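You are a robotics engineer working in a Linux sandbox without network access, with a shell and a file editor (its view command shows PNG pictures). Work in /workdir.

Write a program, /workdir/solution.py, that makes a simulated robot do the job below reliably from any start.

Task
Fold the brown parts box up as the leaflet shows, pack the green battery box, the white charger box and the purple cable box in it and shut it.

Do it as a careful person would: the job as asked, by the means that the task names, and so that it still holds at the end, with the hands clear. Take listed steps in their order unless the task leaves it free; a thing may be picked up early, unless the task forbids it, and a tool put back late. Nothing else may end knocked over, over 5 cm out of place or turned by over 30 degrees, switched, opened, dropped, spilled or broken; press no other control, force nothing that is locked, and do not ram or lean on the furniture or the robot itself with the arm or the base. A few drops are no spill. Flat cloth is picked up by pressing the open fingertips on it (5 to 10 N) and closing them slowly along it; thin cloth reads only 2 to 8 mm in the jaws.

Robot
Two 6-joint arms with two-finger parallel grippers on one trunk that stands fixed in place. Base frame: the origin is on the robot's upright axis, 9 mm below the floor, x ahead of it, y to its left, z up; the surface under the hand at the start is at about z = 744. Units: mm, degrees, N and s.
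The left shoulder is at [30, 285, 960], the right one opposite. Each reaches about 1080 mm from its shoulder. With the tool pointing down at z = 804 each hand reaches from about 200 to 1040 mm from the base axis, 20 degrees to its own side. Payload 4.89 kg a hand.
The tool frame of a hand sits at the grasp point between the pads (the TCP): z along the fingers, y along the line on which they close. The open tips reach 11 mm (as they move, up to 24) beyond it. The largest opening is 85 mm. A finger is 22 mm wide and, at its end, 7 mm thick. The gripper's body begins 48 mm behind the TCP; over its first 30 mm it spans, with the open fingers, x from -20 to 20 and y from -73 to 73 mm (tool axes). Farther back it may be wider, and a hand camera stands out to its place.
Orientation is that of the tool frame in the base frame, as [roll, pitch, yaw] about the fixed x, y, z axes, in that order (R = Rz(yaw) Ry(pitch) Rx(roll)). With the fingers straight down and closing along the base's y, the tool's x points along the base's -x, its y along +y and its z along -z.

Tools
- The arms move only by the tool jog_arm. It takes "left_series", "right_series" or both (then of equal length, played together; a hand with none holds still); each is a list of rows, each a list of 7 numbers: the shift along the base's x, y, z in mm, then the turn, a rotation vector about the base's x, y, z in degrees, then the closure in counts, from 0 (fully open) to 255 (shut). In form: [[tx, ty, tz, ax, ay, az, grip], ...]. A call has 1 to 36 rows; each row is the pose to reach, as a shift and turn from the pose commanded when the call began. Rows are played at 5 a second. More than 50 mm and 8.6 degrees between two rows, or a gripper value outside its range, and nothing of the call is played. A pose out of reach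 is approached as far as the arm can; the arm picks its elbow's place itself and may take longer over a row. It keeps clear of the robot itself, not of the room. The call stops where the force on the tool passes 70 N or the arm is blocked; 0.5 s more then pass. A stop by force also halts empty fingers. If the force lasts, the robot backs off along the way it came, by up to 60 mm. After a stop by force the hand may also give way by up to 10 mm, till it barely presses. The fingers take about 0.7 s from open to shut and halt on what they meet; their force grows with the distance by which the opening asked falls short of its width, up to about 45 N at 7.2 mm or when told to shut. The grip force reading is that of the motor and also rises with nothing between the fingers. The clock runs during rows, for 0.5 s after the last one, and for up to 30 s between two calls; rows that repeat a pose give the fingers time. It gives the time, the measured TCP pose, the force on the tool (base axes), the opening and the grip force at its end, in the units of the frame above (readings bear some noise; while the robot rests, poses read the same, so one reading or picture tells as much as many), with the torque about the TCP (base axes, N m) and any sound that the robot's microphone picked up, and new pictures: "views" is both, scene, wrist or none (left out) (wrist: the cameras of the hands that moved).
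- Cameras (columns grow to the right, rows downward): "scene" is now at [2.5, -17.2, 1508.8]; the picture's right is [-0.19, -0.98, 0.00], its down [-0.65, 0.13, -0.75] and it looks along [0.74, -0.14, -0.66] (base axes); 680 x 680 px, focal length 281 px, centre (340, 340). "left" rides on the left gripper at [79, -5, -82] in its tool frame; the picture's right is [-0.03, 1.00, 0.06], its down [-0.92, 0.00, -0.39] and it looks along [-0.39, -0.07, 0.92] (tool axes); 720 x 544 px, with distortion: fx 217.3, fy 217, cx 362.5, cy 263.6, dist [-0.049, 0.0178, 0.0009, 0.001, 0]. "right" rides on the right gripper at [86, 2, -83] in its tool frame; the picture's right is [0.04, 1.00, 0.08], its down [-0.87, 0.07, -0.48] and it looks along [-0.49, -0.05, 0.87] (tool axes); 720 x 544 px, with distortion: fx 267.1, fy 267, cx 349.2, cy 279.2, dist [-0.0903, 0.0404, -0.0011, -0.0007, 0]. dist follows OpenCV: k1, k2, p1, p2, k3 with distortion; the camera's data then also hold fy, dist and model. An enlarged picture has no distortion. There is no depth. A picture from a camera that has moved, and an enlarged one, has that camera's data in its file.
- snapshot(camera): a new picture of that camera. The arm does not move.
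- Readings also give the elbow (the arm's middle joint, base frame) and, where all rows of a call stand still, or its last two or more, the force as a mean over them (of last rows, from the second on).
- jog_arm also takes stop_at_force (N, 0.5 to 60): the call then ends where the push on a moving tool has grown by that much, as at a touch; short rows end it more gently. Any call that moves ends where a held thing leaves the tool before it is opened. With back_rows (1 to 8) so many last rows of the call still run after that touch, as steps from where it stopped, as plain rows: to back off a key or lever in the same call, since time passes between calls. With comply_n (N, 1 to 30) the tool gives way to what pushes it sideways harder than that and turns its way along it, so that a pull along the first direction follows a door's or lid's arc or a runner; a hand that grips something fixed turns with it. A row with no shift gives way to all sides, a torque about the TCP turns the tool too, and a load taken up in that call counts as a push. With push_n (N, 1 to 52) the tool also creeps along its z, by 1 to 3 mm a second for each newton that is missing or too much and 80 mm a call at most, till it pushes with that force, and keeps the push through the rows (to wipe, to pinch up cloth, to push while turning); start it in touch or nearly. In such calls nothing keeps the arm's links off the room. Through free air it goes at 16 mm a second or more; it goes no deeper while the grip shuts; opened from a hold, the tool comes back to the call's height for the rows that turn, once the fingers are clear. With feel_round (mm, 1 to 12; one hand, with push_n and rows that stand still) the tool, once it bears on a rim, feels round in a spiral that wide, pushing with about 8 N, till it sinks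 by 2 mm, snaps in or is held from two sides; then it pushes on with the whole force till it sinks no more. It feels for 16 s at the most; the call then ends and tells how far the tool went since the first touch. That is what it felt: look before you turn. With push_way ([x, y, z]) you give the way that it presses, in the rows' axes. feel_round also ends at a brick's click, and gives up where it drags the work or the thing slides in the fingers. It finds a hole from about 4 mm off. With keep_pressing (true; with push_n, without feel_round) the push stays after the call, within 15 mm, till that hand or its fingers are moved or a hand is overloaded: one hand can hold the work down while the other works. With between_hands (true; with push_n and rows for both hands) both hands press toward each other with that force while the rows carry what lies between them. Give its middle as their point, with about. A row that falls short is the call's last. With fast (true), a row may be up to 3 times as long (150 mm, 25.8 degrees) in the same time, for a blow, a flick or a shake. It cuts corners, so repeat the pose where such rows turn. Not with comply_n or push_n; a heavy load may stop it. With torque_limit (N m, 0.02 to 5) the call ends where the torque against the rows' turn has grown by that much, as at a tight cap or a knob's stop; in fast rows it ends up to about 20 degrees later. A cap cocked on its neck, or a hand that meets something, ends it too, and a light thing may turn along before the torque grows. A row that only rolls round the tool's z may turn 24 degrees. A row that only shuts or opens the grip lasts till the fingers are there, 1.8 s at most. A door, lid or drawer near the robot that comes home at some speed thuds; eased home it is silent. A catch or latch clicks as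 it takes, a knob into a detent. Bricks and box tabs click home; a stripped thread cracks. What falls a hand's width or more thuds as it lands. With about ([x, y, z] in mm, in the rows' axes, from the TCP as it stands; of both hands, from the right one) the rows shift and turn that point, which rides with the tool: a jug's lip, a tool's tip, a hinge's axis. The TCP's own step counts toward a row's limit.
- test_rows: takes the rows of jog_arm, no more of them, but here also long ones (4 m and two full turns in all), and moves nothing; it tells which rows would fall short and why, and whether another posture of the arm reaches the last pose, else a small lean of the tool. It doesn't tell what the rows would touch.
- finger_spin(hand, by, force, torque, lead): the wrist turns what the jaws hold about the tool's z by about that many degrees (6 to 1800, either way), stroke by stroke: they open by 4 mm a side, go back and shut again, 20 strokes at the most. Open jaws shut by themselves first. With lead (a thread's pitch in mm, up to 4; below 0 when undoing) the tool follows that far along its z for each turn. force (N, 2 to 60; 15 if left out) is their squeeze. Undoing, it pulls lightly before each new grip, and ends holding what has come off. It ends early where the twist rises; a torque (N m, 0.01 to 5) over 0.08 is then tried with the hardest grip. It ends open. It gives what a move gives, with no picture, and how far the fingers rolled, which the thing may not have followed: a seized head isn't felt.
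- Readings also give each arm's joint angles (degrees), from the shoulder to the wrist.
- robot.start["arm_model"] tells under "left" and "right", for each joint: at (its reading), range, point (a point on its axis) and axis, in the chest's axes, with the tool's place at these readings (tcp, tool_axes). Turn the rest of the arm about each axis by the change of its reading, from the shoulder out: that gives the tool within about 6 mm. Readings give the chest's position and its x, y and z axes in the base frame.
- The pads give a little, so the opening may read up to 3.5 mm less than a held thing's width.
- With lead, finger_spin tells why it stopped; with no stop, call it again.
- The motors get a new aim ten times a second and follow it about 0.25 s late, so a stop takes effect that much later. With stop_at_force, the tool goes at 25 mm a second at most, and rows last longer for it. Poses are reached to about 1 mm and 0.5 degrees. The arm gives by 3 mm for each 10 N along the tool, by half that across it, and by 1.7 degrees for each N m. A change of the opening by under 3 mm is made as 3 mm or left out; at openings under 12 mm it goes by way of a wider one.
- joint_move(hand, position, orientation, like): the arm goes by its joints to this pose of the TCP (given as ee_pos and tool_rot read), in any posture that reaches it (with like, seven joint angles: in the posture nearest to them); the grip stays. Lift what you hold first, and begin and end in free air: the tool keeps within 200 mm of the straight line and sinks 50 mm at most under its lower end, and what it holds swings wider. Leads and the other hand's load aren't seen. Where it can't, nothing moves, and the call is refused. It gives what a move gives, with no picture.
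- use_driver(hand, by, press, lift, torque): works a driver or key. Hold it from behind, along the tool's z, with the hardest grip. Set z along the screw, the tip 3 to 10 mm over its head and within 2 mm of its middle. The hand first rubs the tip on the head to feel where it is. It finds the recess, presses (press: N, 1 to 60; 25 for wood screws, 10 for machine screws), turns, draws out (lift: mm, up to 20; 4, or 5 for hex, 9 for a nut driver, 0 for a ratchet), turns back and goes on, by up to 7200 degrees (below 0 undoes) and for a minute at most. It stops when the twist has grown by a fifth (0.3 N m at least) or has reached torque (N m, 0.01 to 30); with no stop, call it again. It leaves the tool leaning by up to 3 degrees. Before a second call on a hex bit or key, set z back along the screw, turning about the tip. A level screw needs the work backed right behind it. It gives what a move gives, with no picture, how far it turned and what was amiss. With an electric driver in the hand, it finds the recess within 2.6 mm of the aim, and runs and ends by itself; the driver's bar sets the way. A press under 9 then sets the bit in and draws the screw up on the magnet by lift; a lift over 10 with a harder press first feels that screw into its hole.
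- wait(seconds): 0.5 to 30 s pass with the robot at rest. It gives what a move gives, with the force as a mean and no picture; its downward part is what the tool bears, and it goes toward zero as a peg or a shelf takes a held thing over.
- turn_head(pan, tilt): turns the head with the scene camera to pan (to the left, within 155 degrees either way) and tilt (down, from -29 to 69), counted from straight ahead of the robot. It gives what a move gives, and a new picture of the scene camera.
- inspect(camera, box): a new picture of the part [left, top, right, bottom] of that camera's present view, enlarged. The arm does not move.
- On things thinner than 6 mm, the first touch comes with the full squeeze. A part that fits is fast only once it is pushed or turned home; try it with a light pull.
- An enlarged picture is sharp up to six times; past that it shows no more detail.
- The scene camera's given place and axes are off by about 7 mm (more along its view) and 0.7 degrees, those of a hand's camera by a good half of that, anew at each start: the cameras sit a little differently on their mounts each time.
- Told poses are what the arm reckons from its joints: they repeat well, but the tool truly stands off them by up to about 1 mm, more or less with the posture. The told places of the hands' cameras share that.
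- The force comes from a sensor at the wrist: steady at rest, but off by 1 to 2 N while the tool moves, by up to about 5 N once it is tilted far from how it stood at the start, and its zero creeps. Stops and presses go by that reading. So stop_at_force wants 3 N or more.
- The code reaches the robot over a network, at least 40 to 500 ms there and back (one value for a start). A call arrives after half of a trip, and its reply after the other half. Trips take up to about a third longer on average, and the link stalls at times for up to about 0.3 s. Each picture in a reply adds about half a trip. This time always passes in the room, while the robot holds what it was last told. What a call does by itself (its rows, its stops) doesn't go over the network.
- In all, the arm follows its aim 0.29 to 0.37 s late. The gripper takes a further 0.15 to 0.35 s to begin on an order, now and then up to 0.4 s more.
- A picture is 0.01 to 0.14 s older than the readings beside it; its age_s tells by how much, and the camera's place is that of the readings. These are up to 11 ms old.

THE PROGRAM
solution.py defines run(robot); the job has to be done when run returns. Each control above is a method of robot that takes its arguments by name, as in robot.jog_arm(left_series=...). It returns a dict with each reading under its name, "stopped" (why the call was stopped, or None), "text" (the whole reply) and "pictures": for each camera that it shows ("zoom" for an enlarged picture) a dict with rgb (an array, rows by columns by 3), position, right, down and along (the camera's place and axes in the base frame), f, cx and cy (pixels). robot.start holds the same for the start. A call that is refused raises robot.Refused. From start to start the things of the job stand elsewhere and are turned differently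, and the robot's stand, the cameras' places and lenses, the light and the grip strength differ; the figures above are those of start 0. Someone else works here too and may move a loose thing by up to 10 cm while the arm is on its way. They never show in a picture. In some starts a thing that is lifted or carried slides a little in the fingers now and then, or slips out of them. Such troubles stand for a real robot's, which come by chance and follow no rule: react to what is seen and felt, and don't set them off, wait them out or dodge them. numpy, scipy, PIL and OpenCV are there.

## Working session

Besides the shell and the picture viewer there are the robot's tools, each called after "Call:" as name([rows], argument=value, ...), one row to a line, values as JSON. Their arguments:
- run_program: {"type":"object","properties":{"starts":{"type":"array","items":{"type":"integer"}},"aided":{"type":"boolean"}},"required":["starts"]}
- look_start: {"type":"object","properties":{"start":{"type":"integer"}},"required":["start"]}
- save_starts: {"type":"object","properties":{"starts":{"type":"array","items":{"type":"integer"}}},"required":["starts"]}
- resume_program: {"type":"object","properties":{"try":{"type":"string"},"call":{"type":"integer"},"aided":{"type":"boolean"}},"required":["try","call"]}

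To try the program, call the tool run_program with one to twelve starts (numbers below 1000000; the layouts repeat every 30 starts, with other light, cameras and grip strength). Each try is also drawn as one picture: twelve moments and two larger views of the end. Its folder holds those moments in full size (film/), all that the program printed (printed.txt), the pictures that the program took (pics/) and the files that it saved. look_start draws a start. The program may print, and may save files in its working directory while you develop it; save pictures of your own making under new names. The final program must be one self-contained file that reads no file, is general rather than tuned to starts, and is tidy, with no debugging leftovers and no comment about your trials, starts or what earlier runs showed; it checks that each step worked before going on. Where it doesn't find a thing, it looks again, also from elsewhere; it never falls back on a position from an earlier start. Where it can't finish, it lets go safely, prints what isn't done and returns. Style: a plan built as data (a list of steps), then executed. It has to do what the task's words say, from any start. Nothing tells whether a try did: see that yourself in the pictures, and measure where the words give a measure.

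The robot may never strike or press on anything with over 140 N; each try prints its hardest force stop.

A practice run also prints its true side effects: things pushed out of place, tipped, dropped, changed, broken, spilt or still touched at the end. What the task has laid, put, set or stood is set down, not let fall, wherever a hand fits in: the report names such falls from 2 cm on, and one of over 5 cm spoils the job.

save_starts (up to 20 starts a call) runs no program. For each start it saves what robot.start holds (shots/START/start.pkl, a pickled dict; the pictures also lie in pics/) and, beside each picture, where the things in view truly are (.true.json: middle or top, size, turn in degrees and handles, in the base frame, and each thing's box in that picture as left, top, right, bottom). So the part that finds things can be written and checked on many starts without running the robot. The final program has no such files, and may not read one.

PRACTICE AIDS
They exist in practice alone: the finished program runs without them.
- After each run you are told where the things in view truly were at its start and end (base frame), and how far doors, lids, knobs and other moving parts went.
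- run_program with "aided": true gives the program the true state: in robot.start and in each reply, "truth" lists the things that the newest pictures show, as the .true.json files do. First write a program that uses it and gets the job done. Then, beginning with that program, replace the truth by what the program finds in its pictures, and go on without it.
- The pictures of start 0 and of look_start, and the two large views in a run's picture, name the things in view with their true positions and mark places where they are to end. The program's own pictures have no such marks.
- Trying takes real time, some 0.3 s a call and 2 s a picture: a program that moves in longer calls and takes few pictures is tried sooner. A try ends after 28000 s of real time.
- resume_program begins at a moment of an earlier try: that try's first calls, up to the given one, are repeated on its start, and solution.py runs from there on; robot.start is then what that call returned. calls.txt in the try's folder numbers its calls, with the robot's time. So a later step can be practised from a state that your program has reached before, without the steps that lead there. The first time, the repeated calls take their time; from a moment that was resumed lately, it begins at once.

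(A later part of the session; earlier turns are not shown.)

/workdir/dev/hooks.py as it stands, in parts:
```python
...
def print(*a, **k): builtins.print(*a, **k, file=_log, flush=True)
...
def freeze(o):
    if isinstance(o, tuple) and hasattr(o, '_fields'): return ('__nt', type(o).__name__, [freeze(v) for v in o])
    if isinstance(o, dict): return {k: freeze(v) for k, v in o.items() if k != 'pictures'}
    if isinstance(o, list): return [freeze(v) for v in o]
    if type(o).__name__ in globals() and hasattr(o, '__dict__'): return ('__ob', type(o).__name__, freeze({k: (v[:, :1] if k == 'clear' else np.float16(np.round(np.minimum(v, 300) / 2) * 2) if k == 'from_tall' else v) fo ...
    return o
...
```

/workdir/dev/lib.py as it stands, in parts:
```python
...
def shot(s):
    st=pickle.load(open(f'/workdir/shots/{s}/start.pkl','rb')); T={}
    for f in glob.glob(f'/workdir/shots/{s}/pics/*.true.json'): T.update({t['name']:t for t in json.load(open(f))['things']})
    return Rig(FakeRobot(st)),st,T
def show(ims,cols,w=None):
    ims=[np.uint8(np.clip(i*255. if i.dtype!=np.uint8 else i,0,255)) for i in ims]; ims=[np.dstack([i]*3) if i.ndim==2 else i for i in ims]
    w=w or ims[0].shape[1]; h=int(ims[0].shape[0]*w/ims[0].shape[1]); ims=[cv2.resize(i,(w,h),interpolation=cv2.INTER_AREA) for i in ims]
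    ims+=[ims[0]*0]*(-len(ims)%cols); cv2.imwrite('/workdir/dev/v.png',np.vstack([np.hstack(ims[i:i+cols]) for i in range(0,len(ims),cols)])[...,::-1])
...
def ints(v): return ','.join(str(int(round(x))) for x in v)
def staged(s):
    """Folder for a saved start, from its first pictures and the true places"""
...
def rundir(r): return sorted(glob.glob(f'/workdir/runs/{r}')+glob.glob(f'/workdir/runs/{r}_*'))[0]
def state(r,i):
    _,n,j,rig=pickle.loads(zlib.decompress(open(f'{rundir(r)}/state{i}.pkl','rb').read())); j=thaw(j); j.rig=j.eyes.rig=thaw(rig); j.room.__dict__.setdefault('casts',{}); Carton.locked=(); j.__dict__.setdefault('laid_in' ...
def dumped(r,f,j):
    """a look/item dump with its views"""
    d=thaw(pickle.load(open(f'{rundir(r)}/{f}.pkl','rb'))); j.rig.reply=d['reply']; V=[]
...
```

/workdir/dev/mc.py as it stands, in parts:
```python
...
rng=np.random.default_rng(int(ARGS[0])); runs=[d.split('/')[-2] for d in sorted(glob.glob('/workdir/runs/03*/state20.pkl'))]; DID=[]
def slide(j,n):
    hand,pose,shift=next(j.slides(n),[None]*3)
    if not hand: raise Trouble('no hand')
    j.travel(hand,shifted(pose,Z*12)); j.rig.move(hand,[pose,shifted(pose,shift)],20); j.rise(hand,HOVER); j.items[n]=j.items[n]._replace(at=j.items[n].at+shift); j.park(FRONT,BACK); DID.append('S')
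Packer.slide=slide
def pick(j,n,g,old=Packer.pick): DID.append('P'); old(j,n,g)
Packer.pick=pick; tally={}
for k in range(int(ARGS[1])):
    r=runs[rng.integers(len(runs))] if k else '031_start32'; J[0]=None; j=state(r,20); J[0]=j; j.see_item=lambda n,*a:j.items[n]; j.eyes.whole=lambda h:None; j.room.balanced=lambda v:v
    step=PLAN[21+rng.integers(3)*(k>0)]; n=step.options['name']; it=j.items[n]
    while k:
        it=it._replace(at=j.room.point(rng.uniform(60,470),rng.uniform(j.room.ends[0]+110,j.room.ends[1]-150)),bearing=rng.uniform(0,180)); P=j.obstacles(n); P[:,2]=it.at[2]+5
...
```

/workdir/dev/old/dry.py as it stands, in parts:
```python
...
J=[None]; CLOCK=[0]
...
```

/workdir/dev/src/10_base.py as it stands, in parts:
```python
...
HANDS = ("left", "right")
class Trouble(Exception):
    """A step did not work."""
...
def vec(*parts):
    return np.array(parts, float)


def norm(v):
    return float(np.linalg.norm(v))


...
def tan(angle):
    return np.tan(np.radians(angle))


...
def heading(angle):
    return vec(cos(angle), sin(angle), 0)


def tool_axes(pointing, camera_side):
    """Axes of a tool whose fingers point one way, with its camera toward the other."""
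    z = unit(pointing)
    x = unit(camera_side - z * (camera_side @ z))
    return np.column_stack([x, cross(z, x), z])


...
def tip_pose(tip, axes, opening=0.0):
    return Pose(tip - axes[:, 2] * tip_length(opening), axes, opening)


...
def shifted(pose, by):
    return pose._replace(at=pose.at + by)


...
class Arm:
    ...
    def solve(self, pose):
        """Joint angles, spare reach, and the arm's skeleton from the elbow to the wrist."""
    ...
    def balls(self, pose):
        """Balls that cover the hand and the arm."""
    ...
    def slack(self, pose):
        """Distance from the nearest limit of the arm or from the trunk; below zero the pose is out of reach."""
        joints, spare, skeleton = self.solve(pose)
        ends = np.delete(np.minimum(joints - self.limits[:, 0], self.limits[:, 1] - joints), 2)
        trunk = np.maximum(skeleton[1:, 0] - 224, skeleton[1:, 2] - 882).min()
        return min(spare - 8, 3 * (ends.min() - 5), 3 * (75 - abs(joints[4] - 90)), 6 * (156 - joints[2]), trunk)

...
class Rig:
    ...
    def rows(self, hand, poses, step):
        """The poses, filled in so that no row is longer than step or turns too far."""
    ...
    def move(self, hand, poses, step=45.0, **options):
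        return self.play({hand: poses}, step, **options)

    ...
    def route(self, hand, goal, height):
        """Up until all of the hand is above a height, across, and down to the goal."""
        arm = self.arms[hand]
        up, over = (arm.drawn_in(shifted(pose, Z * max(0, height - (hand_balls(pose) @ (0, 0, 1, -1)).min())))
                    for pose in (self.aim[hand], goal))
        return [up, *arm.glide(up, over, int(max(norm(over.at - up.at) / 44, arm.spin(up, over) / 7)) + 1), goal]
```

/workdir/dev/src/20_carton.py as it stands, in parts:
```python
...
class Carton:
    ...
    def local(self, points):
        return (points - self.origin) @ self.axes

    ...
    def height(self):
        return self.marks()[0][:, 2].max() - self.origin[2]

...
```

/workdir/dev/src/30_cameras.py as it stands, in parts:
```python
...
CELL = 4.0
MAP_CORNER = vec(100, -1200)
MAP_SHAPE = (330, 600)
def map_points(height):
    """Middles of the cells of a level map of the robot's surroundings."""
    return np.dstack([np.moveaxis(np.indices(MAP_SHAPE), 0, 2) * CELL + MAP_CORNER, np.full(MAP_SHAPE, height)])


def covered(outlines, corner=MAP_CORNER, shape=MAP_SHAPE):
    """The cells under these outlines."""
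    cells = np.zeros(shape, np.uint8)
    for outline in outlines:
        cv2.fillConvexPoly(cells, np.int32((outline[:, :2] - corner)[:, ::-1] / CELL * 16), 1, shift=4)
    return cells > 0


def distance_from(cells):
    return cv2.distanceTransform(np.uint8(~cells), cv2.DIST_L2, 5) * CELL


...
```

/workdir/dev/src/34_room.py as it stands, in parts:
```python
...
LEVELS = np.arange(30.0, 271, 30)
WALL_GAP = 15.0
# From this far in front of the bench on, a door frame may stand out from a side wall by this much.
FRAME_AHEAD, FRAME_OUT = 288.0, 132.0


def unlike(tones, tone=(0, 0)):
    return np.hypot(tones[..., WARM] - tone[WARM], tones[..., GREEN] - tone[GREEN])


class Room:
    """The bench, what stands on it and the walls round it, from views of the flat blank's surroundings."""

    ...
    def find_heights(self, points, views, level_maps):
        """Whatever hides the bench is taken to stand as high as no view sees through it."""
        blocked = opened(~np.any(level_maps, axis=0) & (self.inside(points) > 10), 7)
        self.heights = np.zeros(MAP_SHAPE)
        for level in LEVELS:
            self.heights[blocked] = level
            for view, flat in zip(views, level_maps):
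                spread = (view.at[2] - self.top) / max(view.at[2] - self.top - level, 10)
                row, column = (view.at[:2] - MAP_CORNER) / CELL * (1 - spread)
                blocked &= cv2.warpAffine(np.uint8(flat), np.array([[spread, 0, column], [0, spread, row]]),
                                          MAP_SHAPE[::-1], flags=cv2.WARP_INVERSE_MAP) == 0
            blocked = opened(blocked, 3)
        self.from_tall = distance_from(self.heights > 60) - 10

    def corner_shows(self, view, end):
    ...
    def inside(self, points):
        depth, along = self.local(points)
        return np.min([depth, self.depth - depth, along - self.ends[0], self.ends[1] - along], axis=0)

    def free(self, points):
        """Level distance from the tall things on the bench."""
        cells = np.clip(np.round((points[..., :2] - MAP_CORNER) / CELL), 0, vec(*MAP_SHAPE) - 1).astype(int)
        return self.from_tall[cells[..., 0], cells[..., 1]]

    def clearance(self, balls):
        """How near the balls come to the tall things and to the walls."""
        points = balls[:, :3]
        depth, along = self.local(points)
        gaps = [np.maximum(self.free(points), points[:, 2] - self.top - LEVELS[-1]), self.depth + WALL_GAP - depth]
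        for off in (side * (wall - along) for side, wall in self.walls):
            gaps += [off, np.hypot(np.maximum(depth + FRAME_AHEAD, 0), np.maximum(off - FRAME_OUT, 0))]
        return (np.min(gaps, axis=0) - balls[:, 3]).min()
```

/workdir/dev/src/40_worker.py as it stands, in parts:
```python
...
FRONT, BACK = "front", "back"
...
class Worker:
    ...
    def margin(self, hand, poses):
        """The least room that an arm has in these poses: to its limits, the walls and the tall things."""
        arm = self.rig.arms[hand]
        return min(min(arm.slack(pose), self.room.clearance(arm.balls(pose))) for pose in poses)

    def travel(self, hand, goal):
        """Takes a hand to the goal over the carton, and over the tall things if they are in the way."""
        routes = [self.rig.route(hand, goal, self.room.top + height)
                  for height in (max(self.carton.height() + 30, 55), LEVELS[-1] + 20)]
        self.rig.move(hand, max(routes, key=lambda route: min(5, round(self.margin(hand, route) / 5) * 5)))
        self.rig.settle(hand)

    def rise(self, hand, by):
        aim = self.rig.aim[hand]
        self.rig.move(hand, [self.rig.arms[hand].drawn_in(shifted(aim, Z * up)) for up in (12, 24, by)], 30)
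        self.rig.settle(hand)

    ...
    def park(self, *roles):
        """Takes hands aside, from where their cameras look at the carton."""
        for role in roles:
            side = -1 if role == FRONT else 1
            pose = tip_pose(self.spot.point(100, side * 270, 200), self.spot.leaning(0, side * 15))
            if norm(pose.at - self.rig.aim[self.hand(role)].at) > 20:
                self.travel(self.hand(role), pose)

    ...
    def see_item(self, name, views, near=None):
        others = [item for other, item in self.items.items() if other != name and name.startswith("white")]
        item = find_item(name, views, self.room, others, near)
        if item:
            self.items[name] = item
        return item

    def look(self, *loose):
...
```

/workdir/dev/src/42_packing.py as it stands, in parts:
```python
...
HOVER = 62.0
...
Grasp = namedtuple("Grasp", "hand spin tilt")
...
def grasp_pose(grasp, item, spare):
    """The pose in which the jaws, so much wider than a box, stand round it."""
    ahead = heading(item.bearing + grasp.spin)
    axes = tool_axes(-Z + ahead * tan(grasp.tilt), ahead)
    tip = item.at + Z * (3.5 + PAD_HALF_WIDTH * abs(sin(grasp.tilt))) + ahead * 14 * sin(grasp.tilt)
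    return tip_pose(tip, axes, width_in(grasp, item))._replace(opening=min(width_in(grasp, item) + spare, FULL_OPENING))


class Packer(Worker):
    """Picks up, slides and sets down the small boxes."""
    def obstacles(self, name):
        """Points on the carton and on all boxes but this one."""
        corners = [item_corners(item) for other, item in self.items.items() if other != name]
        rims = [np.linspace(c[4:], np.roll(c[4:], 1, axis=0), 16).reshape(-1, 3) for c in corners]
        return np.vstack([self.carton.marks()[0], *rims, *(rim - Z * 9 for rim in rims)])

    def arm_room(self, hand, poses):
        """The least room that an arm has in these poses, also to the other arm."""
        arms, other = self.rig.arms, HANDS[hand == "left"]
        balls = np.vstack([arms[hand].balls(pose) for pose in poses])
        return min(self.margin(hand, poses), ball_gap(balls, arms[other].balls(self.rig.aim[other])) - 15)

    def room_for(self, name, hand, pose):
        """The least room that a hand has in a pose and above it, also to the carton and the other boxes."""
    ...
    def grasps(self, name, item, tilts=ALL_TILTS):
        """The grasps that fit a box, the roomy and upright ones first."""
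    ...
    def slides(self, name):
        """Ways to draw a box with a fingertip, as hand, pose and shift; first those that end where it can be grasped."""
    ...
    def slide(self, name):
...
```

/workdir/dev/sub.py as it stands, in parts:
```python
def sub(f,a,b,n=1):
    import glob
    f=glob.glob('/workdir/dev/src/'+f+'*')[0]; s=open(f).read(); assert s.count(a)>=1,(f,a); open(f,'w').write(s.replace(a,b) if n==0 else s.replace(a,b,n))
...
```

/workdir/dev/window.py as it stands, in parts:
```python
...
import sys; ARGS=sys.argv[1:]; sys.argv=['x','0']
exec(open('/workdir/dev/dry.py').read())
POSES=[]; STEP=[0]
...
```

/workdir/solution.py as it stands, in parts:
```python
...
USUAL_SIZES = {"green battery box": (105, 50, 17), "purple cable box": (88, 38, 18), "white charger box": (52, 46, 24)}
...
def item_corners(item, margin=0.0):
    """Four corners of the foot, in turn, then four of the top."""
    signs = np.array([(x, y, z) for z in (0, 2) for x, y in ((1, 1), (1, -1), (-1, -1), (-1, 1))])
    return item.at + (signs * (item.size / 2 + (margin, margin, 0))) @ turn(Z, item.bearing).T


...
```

```bash
cd /workdir && cat dev/dry.py; cat > /tmp/a.py <<'E'
exec(open('/workdir/dev/lib.py').read())
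for r in ('032_start30','032_start40'):
    j=state(r,20); n='green battery box'; it=j.items[n]; c=j.carton
    print(r,it, c.origin, c.bearing,c.handed, 'free',j.room.free(it.at), 'local',j.room.local(it.at), j.room.ends,j.room.walls,j.room.depth)
    print({h:j.rig.aim[h].at for h in HANDS})
    print(j.grasps(n,it)[:5])
    for sp in (0,180):
        p=grasp_pose(Grasp('right',sp,0),it,18); arm=j.rig.arms['right']
        print(sp,arm.slack(p),j.room.clearance(arm.balls(p)),j.arm_room('right',[p]),j.room_for(n,'right',p))
E
python3 /tmp/a.py; cat runs/032_start30*/log.txt | tail -12;  cat runs/032_start40*/log.txt | tail -12
```

```text
"""dry.py S...: kinematic dry run of the plan on surveyed starts (no vision after the survey)"""
exec(open('/workdir/dev/lib.py').read())
def ints(v): return ','.join(str(int(round(x))) for x in v)
def boxes(o):
    B=[]; h=o/2; d=24-tip_length(o)
    def add(x0,x1,y0,y1,b0,b1,both=False):
        for s in ((1,-1) if both else (1,)): B.append(((x0+x1)/2,s*(y0+y1)/2,-(b0+b1)/2,(x1-x0)/2,(y1-y0)/2,(b1-b0)/2))
    add(-11,11,h,h+7,0,38,1); add(-7.5,7.5,h,h+12.5,7,45,1)
    for b in np.arange(43,91,6): add(-14-4*(b>55),14+4*(b>55),h*max(0,1-(b-43)/30),np.interp(b+3,(48,91),(h+27,61+h*.28)),b-d*(b-43)/48,b+6-d*(b-37)/48,1)
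    add(-20,20,-63,63,91-d,105-d); add(-20,20,-45,45,105-d,125-d); add(-38,38,-40,40,125-d,270-d); add(-54,-30,-20,20,107-d,144-d); add(67,97,-15,15,105-d,140-d); add(20,70,-6,6,120-d,135-d)
    return np.array(B)
def dist(pose,P):
    B=boxes(pose.opening); q=(P-tip_of(pose))@pose.axes; e=np.abs(q[:,None]-B[:,:3])-B[:,3:]
    return (np.linalg.norm(np.maximum(e,0),axis=2)+np.minimum(e.max(2),0)).min(0)
REP={}; J=[None]; CLOCK=[0]; TRAVEL=[0]
def note(k,v,info=''):
    if v<REP.get(k,(1e9,))[0]: REP[k]=(v,info)
def play(rig,paths,step=45.,**o):
    j=J[0]; rows={h:rig.rows(h,p,step) for h,p in paths.items()}; CLOCK[0]+=max(map(len,rows.values()))*.2+.8; M=j.carton.marks()[0]
    for h,R in rows.items():
        role='F' if h==j.hand(FRONT) else 'B'; oh=HANDS[h=='left']; other=rig.arms[oh].balls(rig.aim[oh])
        for p in R:
            at=ints(j.carton.local(tip_of(p))); b=rig.arms[h].balls(p)
            note(role+' slack',rig.arms[h].slack(p),at+'|'+ints(rig.arms[h].solve(p)[0])); note(role+' room',j.room.clearance(b),at)
            if len(rows)==1: note('hands',(np.linalg.norm(b[:,None,:3]-other[:,:3],axis=2)-b[:,None,3]-other[:,3]).min(),at)
            if TRAVEL[0] and p is not R[0]: note(role+' travel',dist(p,M).min()+3,at)
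        rig.aim[h]=R[-1]
    return False
Rig.play=play; Rig.settle=lambda s,h:None; Rig.pose=lambda s,h,old=Rig.pose:s.aim[h] if J[0] else old(s,h)
Rig.opening=lambda s,h,old=Rig.opening:s.aim[h].opening+3 if J[0] else old(s,h)
def trav(j,h,g,old=Worker.travel): TRAVEL[0]=1; old(j,h,g); TRAVEL[0]=0
Worker.travel=trav; Worker.look=lambda j,*a:None; shows=lambda *a:True
def bear(j,h,p,f):
    j.rig.move(h,[p]); j.rig.clicks=2
    if f==7 and h==j.hand(BACK): j.carton=j.spot.changed()
    return Z*0
Folder.bear_down=bear; Packer.search=lambda j,*n:j.park(FRONT,BACK)
for s in map(int,sys.argv[2:]):
    J[0]=None; j=staged(s); c=j.carton; j.room.from_tall[:]=500
    J[0]=j; j.see_item=lambda n,*a:j.items[n]; j.eyes.whole=lambda h:None; j.room.balanced=lambda v:v; CLOCK[0]=0; print('\n',s,end='')
    for i,step in list(enumerate(PLAN))[1:]:
        if step.skill.__name__ in os.environ.get('SKIP',''): continue
        if i==1: j.overlook(c.point(0,70,0),180); j.overlook(c.point(0,70,0),0)
        t0=time.time(); j.rig.clicks=2
        try: carry_out(j,step)
        except Trouble as t: print(f' [{i}] TROUBLE',str(t)[:30],end='')
        if i==1: print('  spot',ints(j.spot.origin[:2]),''.join(n[0] for n in j.lying_in(j.work_area(j.spot))),end='')
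        bad='; '.join(f'{k} {v:.0f}'+f'@{i}'*('V' in os.environ) for k,(v,i) in REP.items() if v<float(sys.argv[1])); REP.clear()
        if bad: print(f' [{i}]',bad,end='')
032_start30 Item(at=array([ 775. , -472.2,  744.7]), bearing=np.float64(49.3863527348153), size=array([111.8,  51.8,  17. ])) [731.8 193.3 744.7] -85.58366160704423 1 free 14.0 local (np.float64(147.8958432499546), np.float64(-380.0295365529472)) [-588.6  612.9] [(-1, np.float64(-603.5611043944604))] 693.5112821856706
{'left': array([553.2, 433.9, 967.9]), 'right': array([ 570.7, -118.2,  967.9])}
[]
0 162.9928858669892 -40.0 -40.0 -40.0
180 185.46205527750203 -40.0 -40.0 -40.0
032_start40 Item(at=array([ 570.2, -601.3,  741.9]), bearing=np.float64(61.8295847128944), size=array([99.7, 48.7, 17. ])) [728.5 227.8 741.9] -93.94231781424459 1 free 10.0 local (np.float64(62.818528164712745), np.float64(-431.2856036596165)) [-615.2  581.9] [(-1, np.float64(-630.209915444811))] 694.0855010116424
{'left': array([587.8, 491.2, 965.1]), 'right': array([524.5, -57.6, 965.1])}
[]
0 188.47035502482038 -48.0 -48.0 -48.0
180 188.47035502482038 -48.0 -48.0 -48.0
[18 lift 293 t511] 
  look 302 a96 err 0,2,0 nwg=90
[19 lift 302 t532] 
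  look 316 a94 err -1,2,0 floor=0 bw=29
[20 rock_back 316 t558] 
  slide 319 green 
pack the green battery box: no hand gets at the green battery box
  slide 329 green 
pack the green battery box: no hand gets at the green battery box
  slide 339 green 
pack the green battery box: no hand gets at the green battery box
Not done: pack the green battery box; pack the white charger box; pack the purple cable box; see that all three lie in the carton; shut the lid with its wings and flap inside
[18 lift 276 t529] 
  look 285 a100 err 0,2,0 nwg=92
[19 lift 285 t551] 
  look 299 a94 floor=0 bw=30
[20 rock_back 299 t579] 
  slide 302 green 
pack the green battery box: no hand gets at the green battery box
  slide 312 green 
pack the green battery box: no hand gets at the green battery box
  slide 322 green 
pack the green battery box: no hand gets at the green battery box
Not done: pack the green battery box; pack the white charger box; pack the purple cable box; see that all three lie in the carton; shut the lid with its wings and flap inside
```

```bash
cd /workdir && cat > dev/hmap.py <<'E'
"""hmap.py RUN...: height maps of runs beside the head camera's view"""
exec(open('/workdir/dev/lib.py').read())
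ims=[]
for r in sys.argv[1:]:
    j=state(r,0); R=j.room
    im=np.dstack([np.uint8(R.heights/270*255)]*3); im[R.bare&(R.heights==0)]=(0,0,110); im[(R.heights>60)]=np.c_[R.heights[R.heights>60]/270*255,np.zeros(((R.heights>60).sum(),2))]
    for it in j.items.values():
        q=(item_corners(it)[:4,:2]-MAP_CORNER)/CELL; cv2.polylines(im,[np.int32(q[:,::-1])],True,(0,255,0))
    im=im[::-1,::-1]; ims.append(cv2.resize(im,(500,int(500*im.shape[0]/im.shape[1]))))
    f=sorted(glob.glob(rundir(r)+'/pics/*scene.png'))[0]; s=cv2.imread(f)[...,::-1]; ims.append(cv2.resize(s[150:450,90:590],ims[-1].shape[1::-1]))
show(ims,2)
E
python3 dev/hmap.py 032_start30 032_start40 032_start38 032_start62 && ls runs/032_start30*/pics | head -12
```

```text
000_left.json
000_left.png
000_right.json
000_right.png
000_scene.json
000_scene.png
002_left.json
002_left.png
003_right.json
003_right.png
006_left.json
006_left.png
```

View /workdir/dev/v.png

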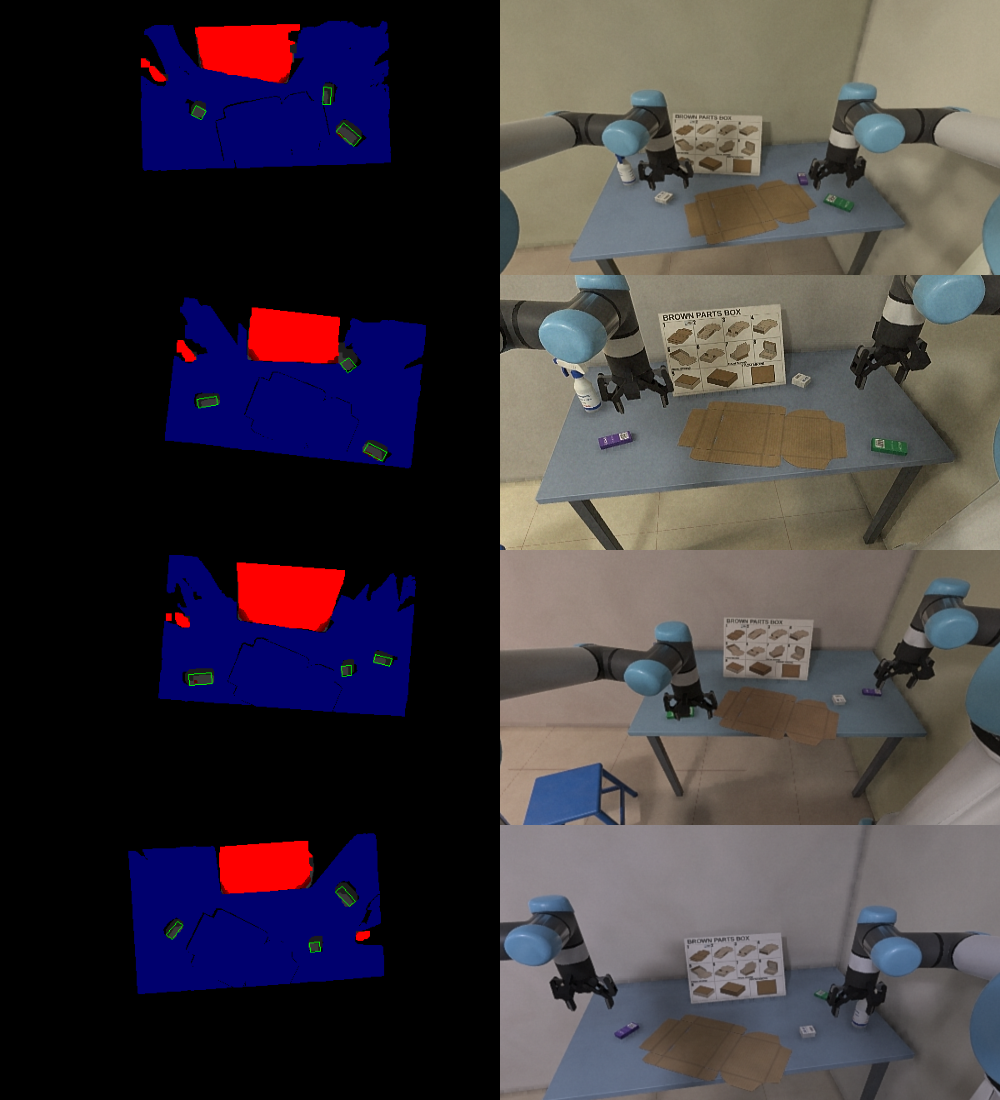

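```bash
cd /workdir; tail -22 runs/032_start62*/log.txt | cut -c1-200; cat > /tmp/a.py <<'E'
exec(open('/workdir/dev/lib.py').read())
j=state('032_start62',20); n='green battery box'; it=j.items[n]; c=j.carton; R=j.room
print(R.local(it.at),R.ends,R.walls,R.depth,R.inward)
hand,pose,shift=next(j.slides(n)); print(hand,pose,shift); arm=j.rig.arms[hand]
for hgt in (max(c.height()+30,55),290):
    rt=j.rig.rows(hand,j.rig.route(hand,shifted(pose,Z*12),R.top+hgt),45)
    print(hgt,[int(j.margin(hand,[p])) for p in rt])
    print('   sl',[int(arm.slack(p)) for p in rt])
    print('   rm',[int(R.clearance(arm.balls(p))) for p in rt])
E
python3 /tmp/a.py; grep -n "^ *29[0-4]" runs/032_start62*/calls.txt; ls runs/032_start62*/
```

```text
[18 lift 264 t442] 
  look 273 a95 nwg=92
[19 lift 273 t463] 
  look 278 a97 mv 4,-2,0
  look 287 a94 floor=0 bw=30
[20 rock_back 287 t488] 
  slide 290 green 
   NOTE 291 the right forearm leant on something, up to 23 N 
   STOP 291 stopped in row 16 (right hand): the arm was blocked (forearm on something outsid
pack the green battery box: a move of the right hand fell short: stopped in row 16 (right hand): the arm was blocked (forearm on something outside); the commanded pose is now the measured one
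   NOTE 292 the right forearm leant on something, up to 7 N 
  slide 302 green 
   NOTE 303 the right forearm leant on something, up to 22 N 
   STOP 303 stopped in row 16 (right hand): the arm was blocked (forearm on something outsid
pack the green battery box: a move of the right hand fell short: stopped in row 16 (right hand): the arm was blocked (forearm on something outside); the commanded pose is now the measured one
   NOTE 304 the right forearm leant on something, up to 6 N 
  slide 314 green 
   NOTE 315 the right forearm leant on something, up to 24 N 
   STOP 315 stopped in row 16 (right hand): the arm was blocked (forearm on something outsid
pack the green battery box: a move of the right hand fell short: stopped in row 16 (right hand): the arm was blocked (forearm on something outside); the commanded pose is now the measured one
   NOTE 316 the right forearm leant on something, up to 5 N 
Not done: pack the green battery box; pack the white charger box; pack the purple cable box; see that all three lie in the carton; shut the lid with its wings and flap inside
(np.float64(400.8850975697861), np.float64(-433.7823059335847)) [-602.5  595.9] [(-1, np.float64(-617.5462156900578))] 690.9438471916574 [1.  0.1 0. ]
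right Pose(at=array([1064.1, -456.2,  781.9]), axes=array([[-0.6,  0.3,  0.8],
       [ 0.1,  1. , -0.2],
       [-0.8,  0. , -0.6]]), opening=0.0) [-169.1   61.6    0. ]
176.6988915987697 [108, 99, 92, 86, 79, 74, 70, 64, 61, 55, 45, 42, 10, 10, 10, 10, 10]
   sl [180, 185, 191, 197, 203, 209, 212, 195, 175, 152, 125, 95, 63, 64, 64, 61, 56]
   rm [108, 99, 92, 86, 79, 74, 70, 64, 61, 55, 45, 42, 10, 10, 10, 10, 10]
290 [108, 108, 108, 100, 92, 85, 81, 73, 69, 65, 59, 57, 51, 46, 40, 24, 10, 10, 10, 10, 10, 10]
   sl [180, 180, 180, 185, 191, 197, 196, 185, 174, 161, 144, 125, 102, 76, 47, 54, 59, 63, 64, 64, 61, 56]
   rm [108, 108, 108, 100, 92, 85, 81, 73, 69, 65, 59, 57, 51, 46, 40, 24, 10, 10, 10, 10, 10, 10]
290:290 490.2 s snapshot
291:291 504.4 s jog_arm
292:292 508.9 s jog_arm
293:293 510.4 s jog_arm
294:294 511.9 s jog_arm
calls.txt
film
film.png
item007g.pkl
item007p.pkl
item007w.pkl
item010g.pkl
item010p.pkl
item010w.pkl
item019g.pkl
item019p.pkl
item019w.pkl
item024g.pkl
item024p.pkl
item024w.pkl
item061g.pkl
item061p.pkl
item061w.pkl
item066g.pkl
item066p.pkl
item066w.pkl
log.txt
look013.pkl
look031.pkl
look040.pkl
look045.pkl
look055.pkl
look072.pkl
look084.pkl
look088.pkl
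look098.pkl
look105.pkl
look111.pkl
look121.pkl
look128.pkl
look133.pkl
look144.pkl
look149.pkl
look160.pkl
look166.pkl
look189.pkl
look200.pkl
look204.pkl
look214.pkl
look221.pkl
look230.pkl
look242.pkl
look248.pkl
look252.pkl
look256.pkl
look264.pkl
look273.pkl
look278.pkl
look287.pkl
look290.pkl
look299.pkl
look302.pkl
look311.pkl
look314.pkl
look323.pkl
pics
printed.txt
solution.py
state0.pkl
state1.pkl
state10.pkl
state11.pkl
state12.pkl
state13.pkl
state14.pkl
state15.pkl
state16.pkl
state17.pkl
state18.pkl
state19.pkl
state2.pkl
state20.pkl
state3.pkl
state4.pkl
state5.pkl
state6.pkl
state7.pkl
state8.pkl
state9.pkl
```

```bash
cd /workdir && cat >> /tmp/a.py <<'E'
rt=j.rig.rows(hand,j.rig.route(hand,shifted(pose,Z*12),R.top+177),45)
for p in rt[-4:]:
    J_,sp,sk=arm.solve(p); print(ints(p.at),ints(J_),[ints([*R.local(q),q[2]-R.top]) for q in sk])
b=arm.balls(rt[-2]); print(np.c_[np.array(R.local(b[:,:3])).T,b[:,2]-R.top,b[:,3],R.free(b[:,:3])][18:36].round())
print(R.local(vec(877,-532,0)))
E
python3 /tmp/a.py | tail -23; cat runs/032_start62*/printed.txt | tail -5 | cut -c1-400; ls runs/032_start62*/film
```

```text
1064,-456,914 -8,66,49,169,95,4 ['-232,-405,392', '116,-483,229', '145,-352,229', '201,-364,310']
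1064,-456,874 -8,69,49,172,95,4 ['-224,-407,370', '116,-483,189', '145,-352,189', '201,-364,270']
1064,-456,834 -8,72,48,175,95,4 ['-215,-409,346', '116,-483,149', '145,-352,149', '201,-364,231']
1064,-456,794 -8,76,46,177,95,4 ['-208,-411,319', '116,-483,109', '145,-352,109', '201,-364,191']
[[ 201. -364.  231.   46.   98.]
 [ 182. -358.  245.   46.  106.]
 [ 212. -367.  247.   46.   94.]
 [ 190. -362.  214.   46.  100.]
 [ 167. -357.  182.   46.  108.]
 [ 145. -352.  149.   46.  116.]
 [ 145. -352.  149.   47.  116.]
 [ 134. -402.  149.   47.   78.]
 [ 122. -452.  149.   47.   58.]
 [ 111. -502.  149.   47.   62.]
 [ 116. -483.  149.   48.   58.]
 [  68. -472.  177.   48.  106.]
 [  21. -462.  205.   48.  154.]
 [ -26. -451.  233.   48.  204.]
 [ -73. -441.  261.   48.  254.]
 [-121. -430.  290.   48.  300.]
 [-168. -420.  318.   48.  300.]
 [-215. -409.  346.   48.  300.]]
(np.float64(196.1717633631988), np.float64(-491.532934122863))
00_0s.png
01_32s.png
02_63s.png
03_85s.png
04_115s.png
05_147s.png
06_182s.png
07_235s.png
08_294s.png
09_370s.png
10_463s.png
11_572s.png
```

```bash
cd /workdir && cat > /tmp/b.py <<'E'
exec(open('/workdir/dev/lib.py').read())
rig,st,T=shot(2)
for k,v in T.items():
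    if 'brown' not in k: print(k,{a:b for a,b in v.items() if a not in('name','box')})
# tall things against the map, in all runs
for d in sorted(glob.glob('/workdir/runs/0[23]*/state0.pkl')):
    r=d.split('/')[-2]; s=int(r.split('start')[1].split('_')[0])
    if int(r[:3])<29: continue
    try: j=state(r,0)
    except Exception as e: print(r,e); continue
    T=shot(s%30)[2]; R=j.room; out=[]
    for k,v in T.items():
        if 'brown' in k or k in USUAL_SIZES or 'size' not in v or v['size'][2]<60: continue
        if R.inside(vec(*v['centre']))<-20: continue
        ring=np.array([vec(*v['centre'])+heading(a)*32 for a in range(0,360,20)])
        out.append(f"{k[:14]} {ints(v['size'])} f{R.free(vec(*v['centre'])):.0f}/{R.free(ring).max():.0f}")
    print(r,'|'.join(out))
E
python3 /tmp/b.py
```

```text
green battery box {'centre': [1077.0, -462.0, 750.0], 'size': [47.0, 99.0, 16.0], 'yaw': 130.0, 'tilt': 0, 'foot_top_z': [743.0, 758.0]}
white charger box {'centre': [832.0, -312.0, 755.0], 'size': [43.0, 48.0, 24.0], 'yaw': 4.0, 'tilt': 0, 'foot_top_z': [743.0, 767.0]}
purple cable box {'centre': [915.0, 361.0, 752.0], 'size': [36.0, 85.0, 19.0], 'yaw': 51.0, 'tilt': 0, 'foot_top_z': [743.0, 761.0]}
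029_start37 
029_start42 
029_start47 
029_start53 
029_start55 
029_start57 
029_start58 alcohol spray  98,56,208 f-10/14
030_start20 
031_start32 
031_start33 
031_start35 
031_start36 
031_start43 
031_start46 alcohol spray  98,56,208 f-10/-2
031_start53 
031_start58 alcohol spray  98,56,208 f-10/14
032_start30 
032_start34 
032_start38 
032_start39 
032_start40 
032_start41 alcohol spray  98,56,208 f-10/22
032_start44 alcohol spray  98,56,208 f-10/6
032_start62 
```

```bash
cd /workdir && cat > /tmp/b.py <<'E'
exec(open('/workdir/dev/lib.py').read())
r=rundir('032_start62')
F=sorted(glob.glob(r+'/pics/*.png'),key=lambda f:int(f.split('/')[-1].split('_')[0]))
print([f.split('/')[-1][:-4] for f in F[:9]],[f.split('/')[-1][:-4] for f in F[-12:]])
a=cv2.imread(r+'/film/11_572s.png')[...,::-1]; print(a.shape)
ims=[a]+[cv2.imread(f)[...,::-1] for f in (F[4],F[6],F[-1])]
show([cv2.resize(i,(560,420)) for i in ims],2)
E
python3 /tmp/b.py
```

```text
['000_scene', '000_left', '000_right', '002_left', '003_right', '006_left', '007_right', '008_zoom', '013_zoom'] ['341_zoom', '342_left', '343_right', '350_zoom', '351_left', '353_right', '354_zoom', '355_left', '356_right', '363_zoom', '364_left', '365_right']
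(400, 640, 3)
```

View /workdir/dev/v.png

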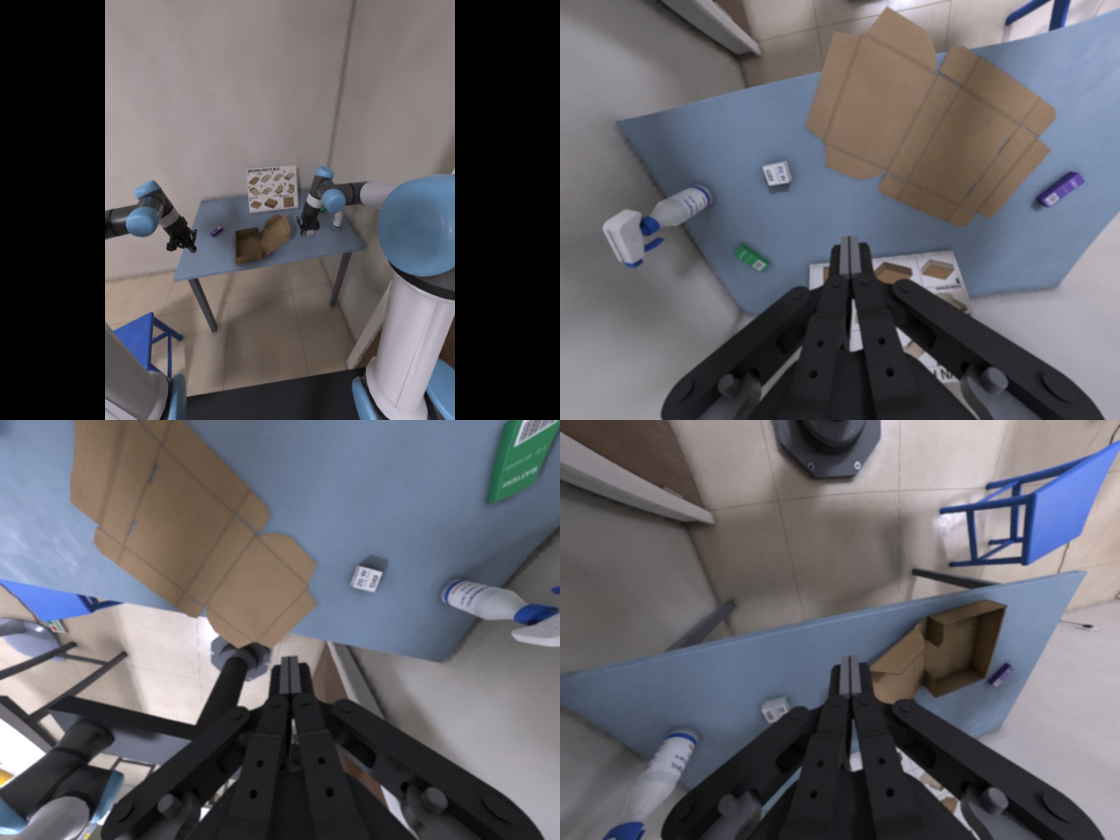

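```bash
cd /workdir && cat dev/sub.py; cat > /tmp/e.py <<'E'
exec(open('/workdir/dev/sub.py').read())
sub('34','''        self.from_tall = distance_from(self.heights > 60) - 10
''','''        self.mark_tall()

    def mark_tall(self, low=False):
        """Maps the distances from the tall things and from the slender ones; low marks cells known to be low."""
        self.heights[low & (self.heights <= 150)] = 0
        parts = ndimage.label(self.heights > 60)[0]
        slender = (parts > 0) & (np.bincount(parts.ravel())[parts] * CELL ** 2 < 100 ** 2) & (self.heights > 150)
        self.from_tall, self.from_slender = distance_from(parts > 0) - 10, distance_from(slender)
''')
sub('34','''    def free(self, points):
        """Level distance from the tall things on the bench."""
        cells = np.clip(np.round((points[..., :2] - MAP_CORNER) / CELL), 0, vec(*MAP_SHAPE) - 1).astype(int)
        return self.from_tall[cells[..., 0], cells[..., 1]]
''','''    def free(self, points):
        """Level distance from the tall things on the bench."""
        return self.from_tall[cells_at(points)]
''')
sub('34','''        """How near the balls come to the tall things and to the walls."""
        points = balls[:, :3]
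        depth, along = self.local(points)
        gaps = [np.maximum(self.free(points), points[:, 2] - self.top - LEVELS[-1]), self.depth + WALL_GAP - depth]
''','''        """How near the balls come to the tall things and to the walls, and those of the arm to the bench."""
        points, up = balls[:, :3], balls[:, 2] - self.top
        depth, along = self.local(points)
        from_head = np.maximum(self.from_slender[cells_at(points)] - HEAD_OUT, HEAD_FROM - up)
        gaps = [np.maximum(np.minimum(self.free(points), from_head), up - LEVELS[-1]), self.depth + WALL_GAP - depth,
                np.where(balls[:, 3] > 40, np.maximum(up, -depth), np.inf)]
''')
sub('34','''FRAME_AHEAD, FRAME_OUT = 288.0, 132.0
''','''FRAME_AHEAD, FRAME_OUT = 288.0, 132.0
# From this height on, a slender thing such as a spray bottle may stand out over its foot by this much.
HEAD_FROM, HEAD_OUT = 130.0, 50.0


def cells_at(points):
    cells = np.clip(np.round((points[..., :2] - MAP_CORNER) / CELL), 0, vec(*MAP_SHAPE) - 1).astype(int)
    return cells[..., 0], cells[..., 1]
''')
sub('40','''            self.items[name] = item
        return item''','''            self.items[name] = item
            self.room.mark_tall(low=covered([item_corners(item, 50)[:4]]))
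        return item''')
E
python3 /tmp/e.py; sed -i "s/if k == 'from_tall'/if k in ('from_tall', 'from_slender')/" dev/hooks.py; cat dev/src/30_cameras.py | sed -n 1,40p; grep -n "def item_corners" -A10 dev/src/36_goods.py; grep -n "def distance_from" -A4 dev/src/*.py
```

```text
def sub(f,a,b,n=1):
    import glob
    f=glob.glob('/workdir/dev/src/'+f+'*')[0]; s=open(f).read(); assert s.count(a)>=1,(f,a); open(f,'w').write(s.replace(a,b) if n==0 else s.replace(a,b,n))
def between(f,a,b,new):
    import glob
    f=glob.glob('/workdir/dev/src/'+f+'*')[0]; s=open(f).read(); i=s.index(a); j=s.index(b,i+1) if b else len(s); open(f,'w').write(s[:i]+new+s[j:])


# ---------------------------------------------------------------- cameras

WARM, GREEN, LIGHT = range(3)


class View:
    """One picture, as tones, with its camera's place; the pixels that show the robot are marked."""

    def __init__(self, picture, camera, rig):
        self.camera, self.cast, self.card_warmth = camera, np.zeros(3), -np.inf
        self.told_at = vec(*picture["position"])
        self.told_axes = np.column_stack([picture[key] for key in ("right", "down", "along")])
        self.focal = vec(picture["f"], picture.get("fy", picture["f"]))
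        self.centre = vec(picture["cx"], picture["cy"])
        self.lens = vec(*picture.get("dist", [0] * 5))
        self.mounted(np.zeros(6))
        red, green, blue = np.moveaxis(np.log(cv2.GaussianBlur(np.float32(picture["rgb"]), (0, 0), 0.9) + 4), 2, 0)
        self.tones = np.dstack([red - blue, green - (red + blue) / 2, (red + green + blue) / 3])
        rows, columns = red.shape
        rays = self.rays(np.dstack(np.meshgrid(np.arange(2, columns, 4), np.arange(2, rows, 4))))
        balls = np.vstack([rig.arms[hand].balls(rig.pose(hand)) for hand in HANDS]) - (*self.at, 0)
        touch = np.sum(balls[:, :3] ** 2, axis=1) - balls[:, 3] ** 2
        outside = touch > 25 ** 2
        clear = (rays @ balls[outside, :3].T < np.sqrt(touch[outside])).all(-1)
        self.clear = cv2.resize(cv2.erode(np.float32(clear), None), (columns, rows))

    def mounted(self, error):
        """Allows for the shift and the turn by which the camera sits off its told place."""
        self.at = self.told_at + self.told_axes @ error[:3]
        self.axes = self.told_axes @ turn(error[3:], norm(error[3:]))

    def rays(self, pixels):
        flat = (np.reshape(pixels, (-1, 1, 2)) - self.centre) / self.focal
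        flat = cv2.undistortPoints(flat, np.eye(3), self.lens).reshape(np.shape(pixels))
        rays = flat @ self.axes[:, :2].T + self.axes[:, 2]
        return rays / np.linalg.norm(rays, axis=-1, keepdims=True)

    def pixels(self, points):
10:def item_corners(item, margin=0.0):
11-    """Four corners of the foot, in turn, then four of the top."""
12-    signs = np.array([(x, y, z) for z in (0, 2) for x, y in ((1, 1), (1, -1), (-1, -1), (-1, 1))])
13-    return item.at + (signs * (item.size / 2 + (margin, margin, 0))) @ turn(Z, item.bearing).T
14-
15-
16-def item_gap(item, points):
17-    """Distances of points from a box."""
18-    beyond = np.abs((points - item.at) @ turn(Z, item.bearing) - Z * item.size[2] / 2) - item.size / 2
19-    return np.linalg.norm(np.maximum(beyond, 0), axis=-1) + np.minimum(beyond.max(-1), 0)
20-
dev/src/30_cameras.py:104:def distance_from(cells):
dev/src/30_cameras.py-105-    return cv2.distanceTransform(np.uint8(~cells), cv2.DIST_L2, 5) * CELL
dev/src/30_cameras.py-106-
dev/src/30_cameras.py-107-
dev/src/30_cameras.py-108-def opened(cells, size):
```

```bash
cd /workdir && grep -n "mark_tall\|from_slender\|HEAD_OUT" dev/src/*.py dev/hooks.py | cut -c1-150
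cat > /tmp/e.py <<'E'
s=open('/workdir/dev/lib.py').read()
a="j.__dict__.setdefault('laid_in',set()); return j"
if a in s:
    s=s.replace(a,"j.__dict__.setdefault('laid_in',set())\n    for it in (state(r,0) if i else j).items.values(): j.room.mark_tall(covered([item_corners(it,50)[:4]]))\n    return j")
    open('/workdir/dev/lib.py','w').write(s)
s=open('/workdir/dev/dry.py').read()
a="""for s in map(int,sys.argv[2:]):
    J[0]=None; j=staged(s); c=j.carton; j.room.from_tall[:]=500
"""
if a in s:
    s=s.replace(a,"""def slide(j,n):
    hand,pose,shift=next(j.slides(n),[None]*3)
    if not hand: raise Trouble('no hand '+n)
    j.travel(hand,shifted(pose,Z*12)); j.rig.move(hand,[pose,shifted(pose,shift)],20); j.rise(hand,HOVER); j.items[n]=j.items[n]._replace(at=j.items[n].at+shift); j.park(FRONT,BACK); print(' S'+n[0],end='')
Packer.slide=slide
for s in sys.argv[2:]:
    J[0]=None
    if s.isdigit(): j=staged(int(s)); j.room.from_tall[:]=500; j.room.from_slender[:]=500
    else: j=state(s,0)
    c=j.carton
""")
    open('/workdir/dev/dry.py','w').write(s)
E
python3 /tmp/e.py; (timeout 500 python3 dev/dry.py -4 032_start30 032_start38 > /tmp/o1 2>&1 & timeout 500 python3 dev/dry.py -4 032_start40 032_start62 > /tmp/o2 2>&1; wait); cat /tmp/o1 /tmp/o2
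```

```text
dev/src/34_room.py:10:HEAD_FROM, HEAD_OUT = 130.0, 50.0
dev/src/34_room.py:96:        self.mark_tall()
dev/src/34_room.py:98:    def mark_tall(self, low=False):
dev/src/34_room.py:103:        self.from_tall, self.from_slender = distance_from(parts > 0) - 10, distance_from(slender)
dev/src/34_room.py:132:        from_head = np.maximum(self.from_slender[cells_at(points)] - HEAD_OUT, HEAD_FROM - up)
dev/src/40_worker.py:121:            self.room.mark_tall(low=covered([item_corners(item, 50)[:4]]))
dev/hooks.py:39:    if type(o).__name__ in globals() and hasattr(o, '__dict__'): return ('__ob', type(o).__name__, freeze({k: (v[:, :1] if k == 'clear

 032_start30  spot 665,56 pw
 032_start38  spot 721,-51 
 032_start40  spot 655,205 p
 032_start62  spot 690,100  [17] B room -22 [21] TROUBLE no hand green battery box [24] TROUBLE no hand green battery box
```

```bash
cd /workdir && cat > /tmp/a.py <<'E'
exec(open('/workdir/dev/lib.py').read())
j=state('032_start62',20); n='green battery box'; it=j.items[n]; c=j.carton; R=j.room; arm=j.rig.arms['right']
for lean in (15,30,45,55,62,70):
    out=[]
    for angle in range(105,211,15):
        L=heading(angle)*tan(lean); ax=tool_axes(-Z-L,L); p=tip_pose(it.at+Z*it.size[2]-ax[:,0]*11,ax)
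        out.append(f"{arm.slack(p):4.0f}/{R.clearance(arm.balls(p)):4.0f}/{j.room_for(n,'right',p):4.0f}")
    print(lean,' '.join(out))
print(np.array(R.local(item_corners(it)[:4])).T)
P=map_points(R.top)[R.from_slender==0]; print(np.array(R.local(P)).min(1),np.array(R.local(P)).max(1))
E
python3 /tmp/a.py; V=1 SKIP=pack,check_contents python3 dev/dry.py 5 032_start62
```

```text
15  -86/ -55/-425  -72/ -60/-365  -61/ -65/-305  -52/ -68/-260  -47/ -69/-230  -45/ -67/-215  -48/ -65/-230  -54/ -61/-260
30  -72/ -50/-350  -44/ -77/-200  -21/ -97/ -97   -3/ -98/ -98    8/ -88/ -88   11/ -81/ -81    7/ -93/ -93   -4/ -97/ -97
45  -65/ -14/-305  -28/ -39/-110    3/ -63/ -63   28/ -63/ -64   44/ -46/ -46   50/ -44/ -44   45/ -88/ -88   29/ -96/ -96
55  -66/  12/-290  -28/ -16/ -80    7/ -25/ -46   35/ -18/ -50   55/ -15/ -30   62/ -48/ -48   56/ -96/ -96   39/ -96/ -96
62  -70/  20/-305  -33/  -0/-110    2/   6/ -34   34/  -4/ -44   56/   7/ -22   64/ -42/ -42   57/ -85/ -88   37/ -83/ -92
70  -79/  23/-335  -49/  -8/-170  -10/ -19/ -19   26/ -22/ -22   50/ -24/ -24   58/ -35/ -42   49/ -54/ -80   27/ -89/ -89
[[ 374.3 -480.1]
 [ 349.2 -447.2]
 [ 427.4 -387.5]
 [ 452.6 -420.4]]
[ 182.3 -537.7] [ 225.4 -470.9]

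 032_start62  spot 690,100  [17] B room -22@-189,243,82
```

```bash
cd /workdir && cat > /tmp/a.py <<'E'
exec(open('/workdir/dev/lib.py').read())
for r,i in (('032_start62',4),('031_start32',4),('032_start62',20)):
  j=state(r,i); n='green battery box'; it=j.items[n]; c=j.carton; R=j.room; arm=j.rig.arms['right']; res=[]
  for off in (0,30,-30):
   for lean in (38,45,50,55,59,63,67):
    for angle in range(110,211,5):
        L=heading(angle)*tan(lean); ax=tool_axes(-Z-L,L); p=tip_pose(it.at+heading(it.bearing)*off+Z*it.size[2]-ax[:,0]*11,ax)
        res.append((round(j.room_for(n,'right',p)),off,lean,angle))
  print(r,i,sorted(res)[::-1][:12])
L=heading(165)*tan(62); ax=tool_axes(-Z-L,L); p=tip_pose(it.at+Z*it.size[2]-ax[:,0]*11,ax); b=arm.balls(p); P=j.obstacles(n); P=P[P[:,2]>R.top+3]
d=np.linalg.norm(b[:,None,:3]-P,axis=2)-b[:,3:]; k=np.unravel_index(d.argmin(),d.shape); print(k,b[k[0]],P[k[1]])
E
python3 /tmp/a.py
```

```text
032_start62 4 [(-6, 30, 63, 160), (-8, 30, 59, 160), (-9, 30, 67, 160), (-12, 30, 67, 155), (-13, 30, 63, 155), (-13, 30, 55, 160), (-15, 30, 63, 120), (-15, 0, 67, 170), (-16, 30, 67, 165), (-16, 30, 59, 165), (-16, 30, 59, 155), (-17, 30, 50, 165)]
031_start32 4 [(-2, 30, 59, 160), (-3, 30, 63, 160), (-6, 30, 63, 155), (-7, 30, 55, 160), (-8, 30, 67, 155), (-9, 30, 67, 160), (-10, 30, 63, 120), (-10, 0, 67, 170), (-11, 30, 59, 155), (-12, 30, 67, 125), (-12, 30, 55, 165), (-13, 30, 67, 165)]
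032_start62 20 [(-6, 30, 63, 160), (-8, 30, 59, 160), (-9, 30, 67, 160), (-12, 30, 67, 155), (-13, 30, 63, 155), (-13, 30, 55, 160), (-15, 30, 63, 120), (-15, 0, 67, 170), (-16, 30, 67, 165), (-16, 30, 59, 165), (-16, 30, 59, 155), (-17, 30, 50, 165)]
(np.int64(24), np.int64(518)) [ 808.4 -393.4  805.5   47. ] [ 815.2 -337.7  766.1]
```

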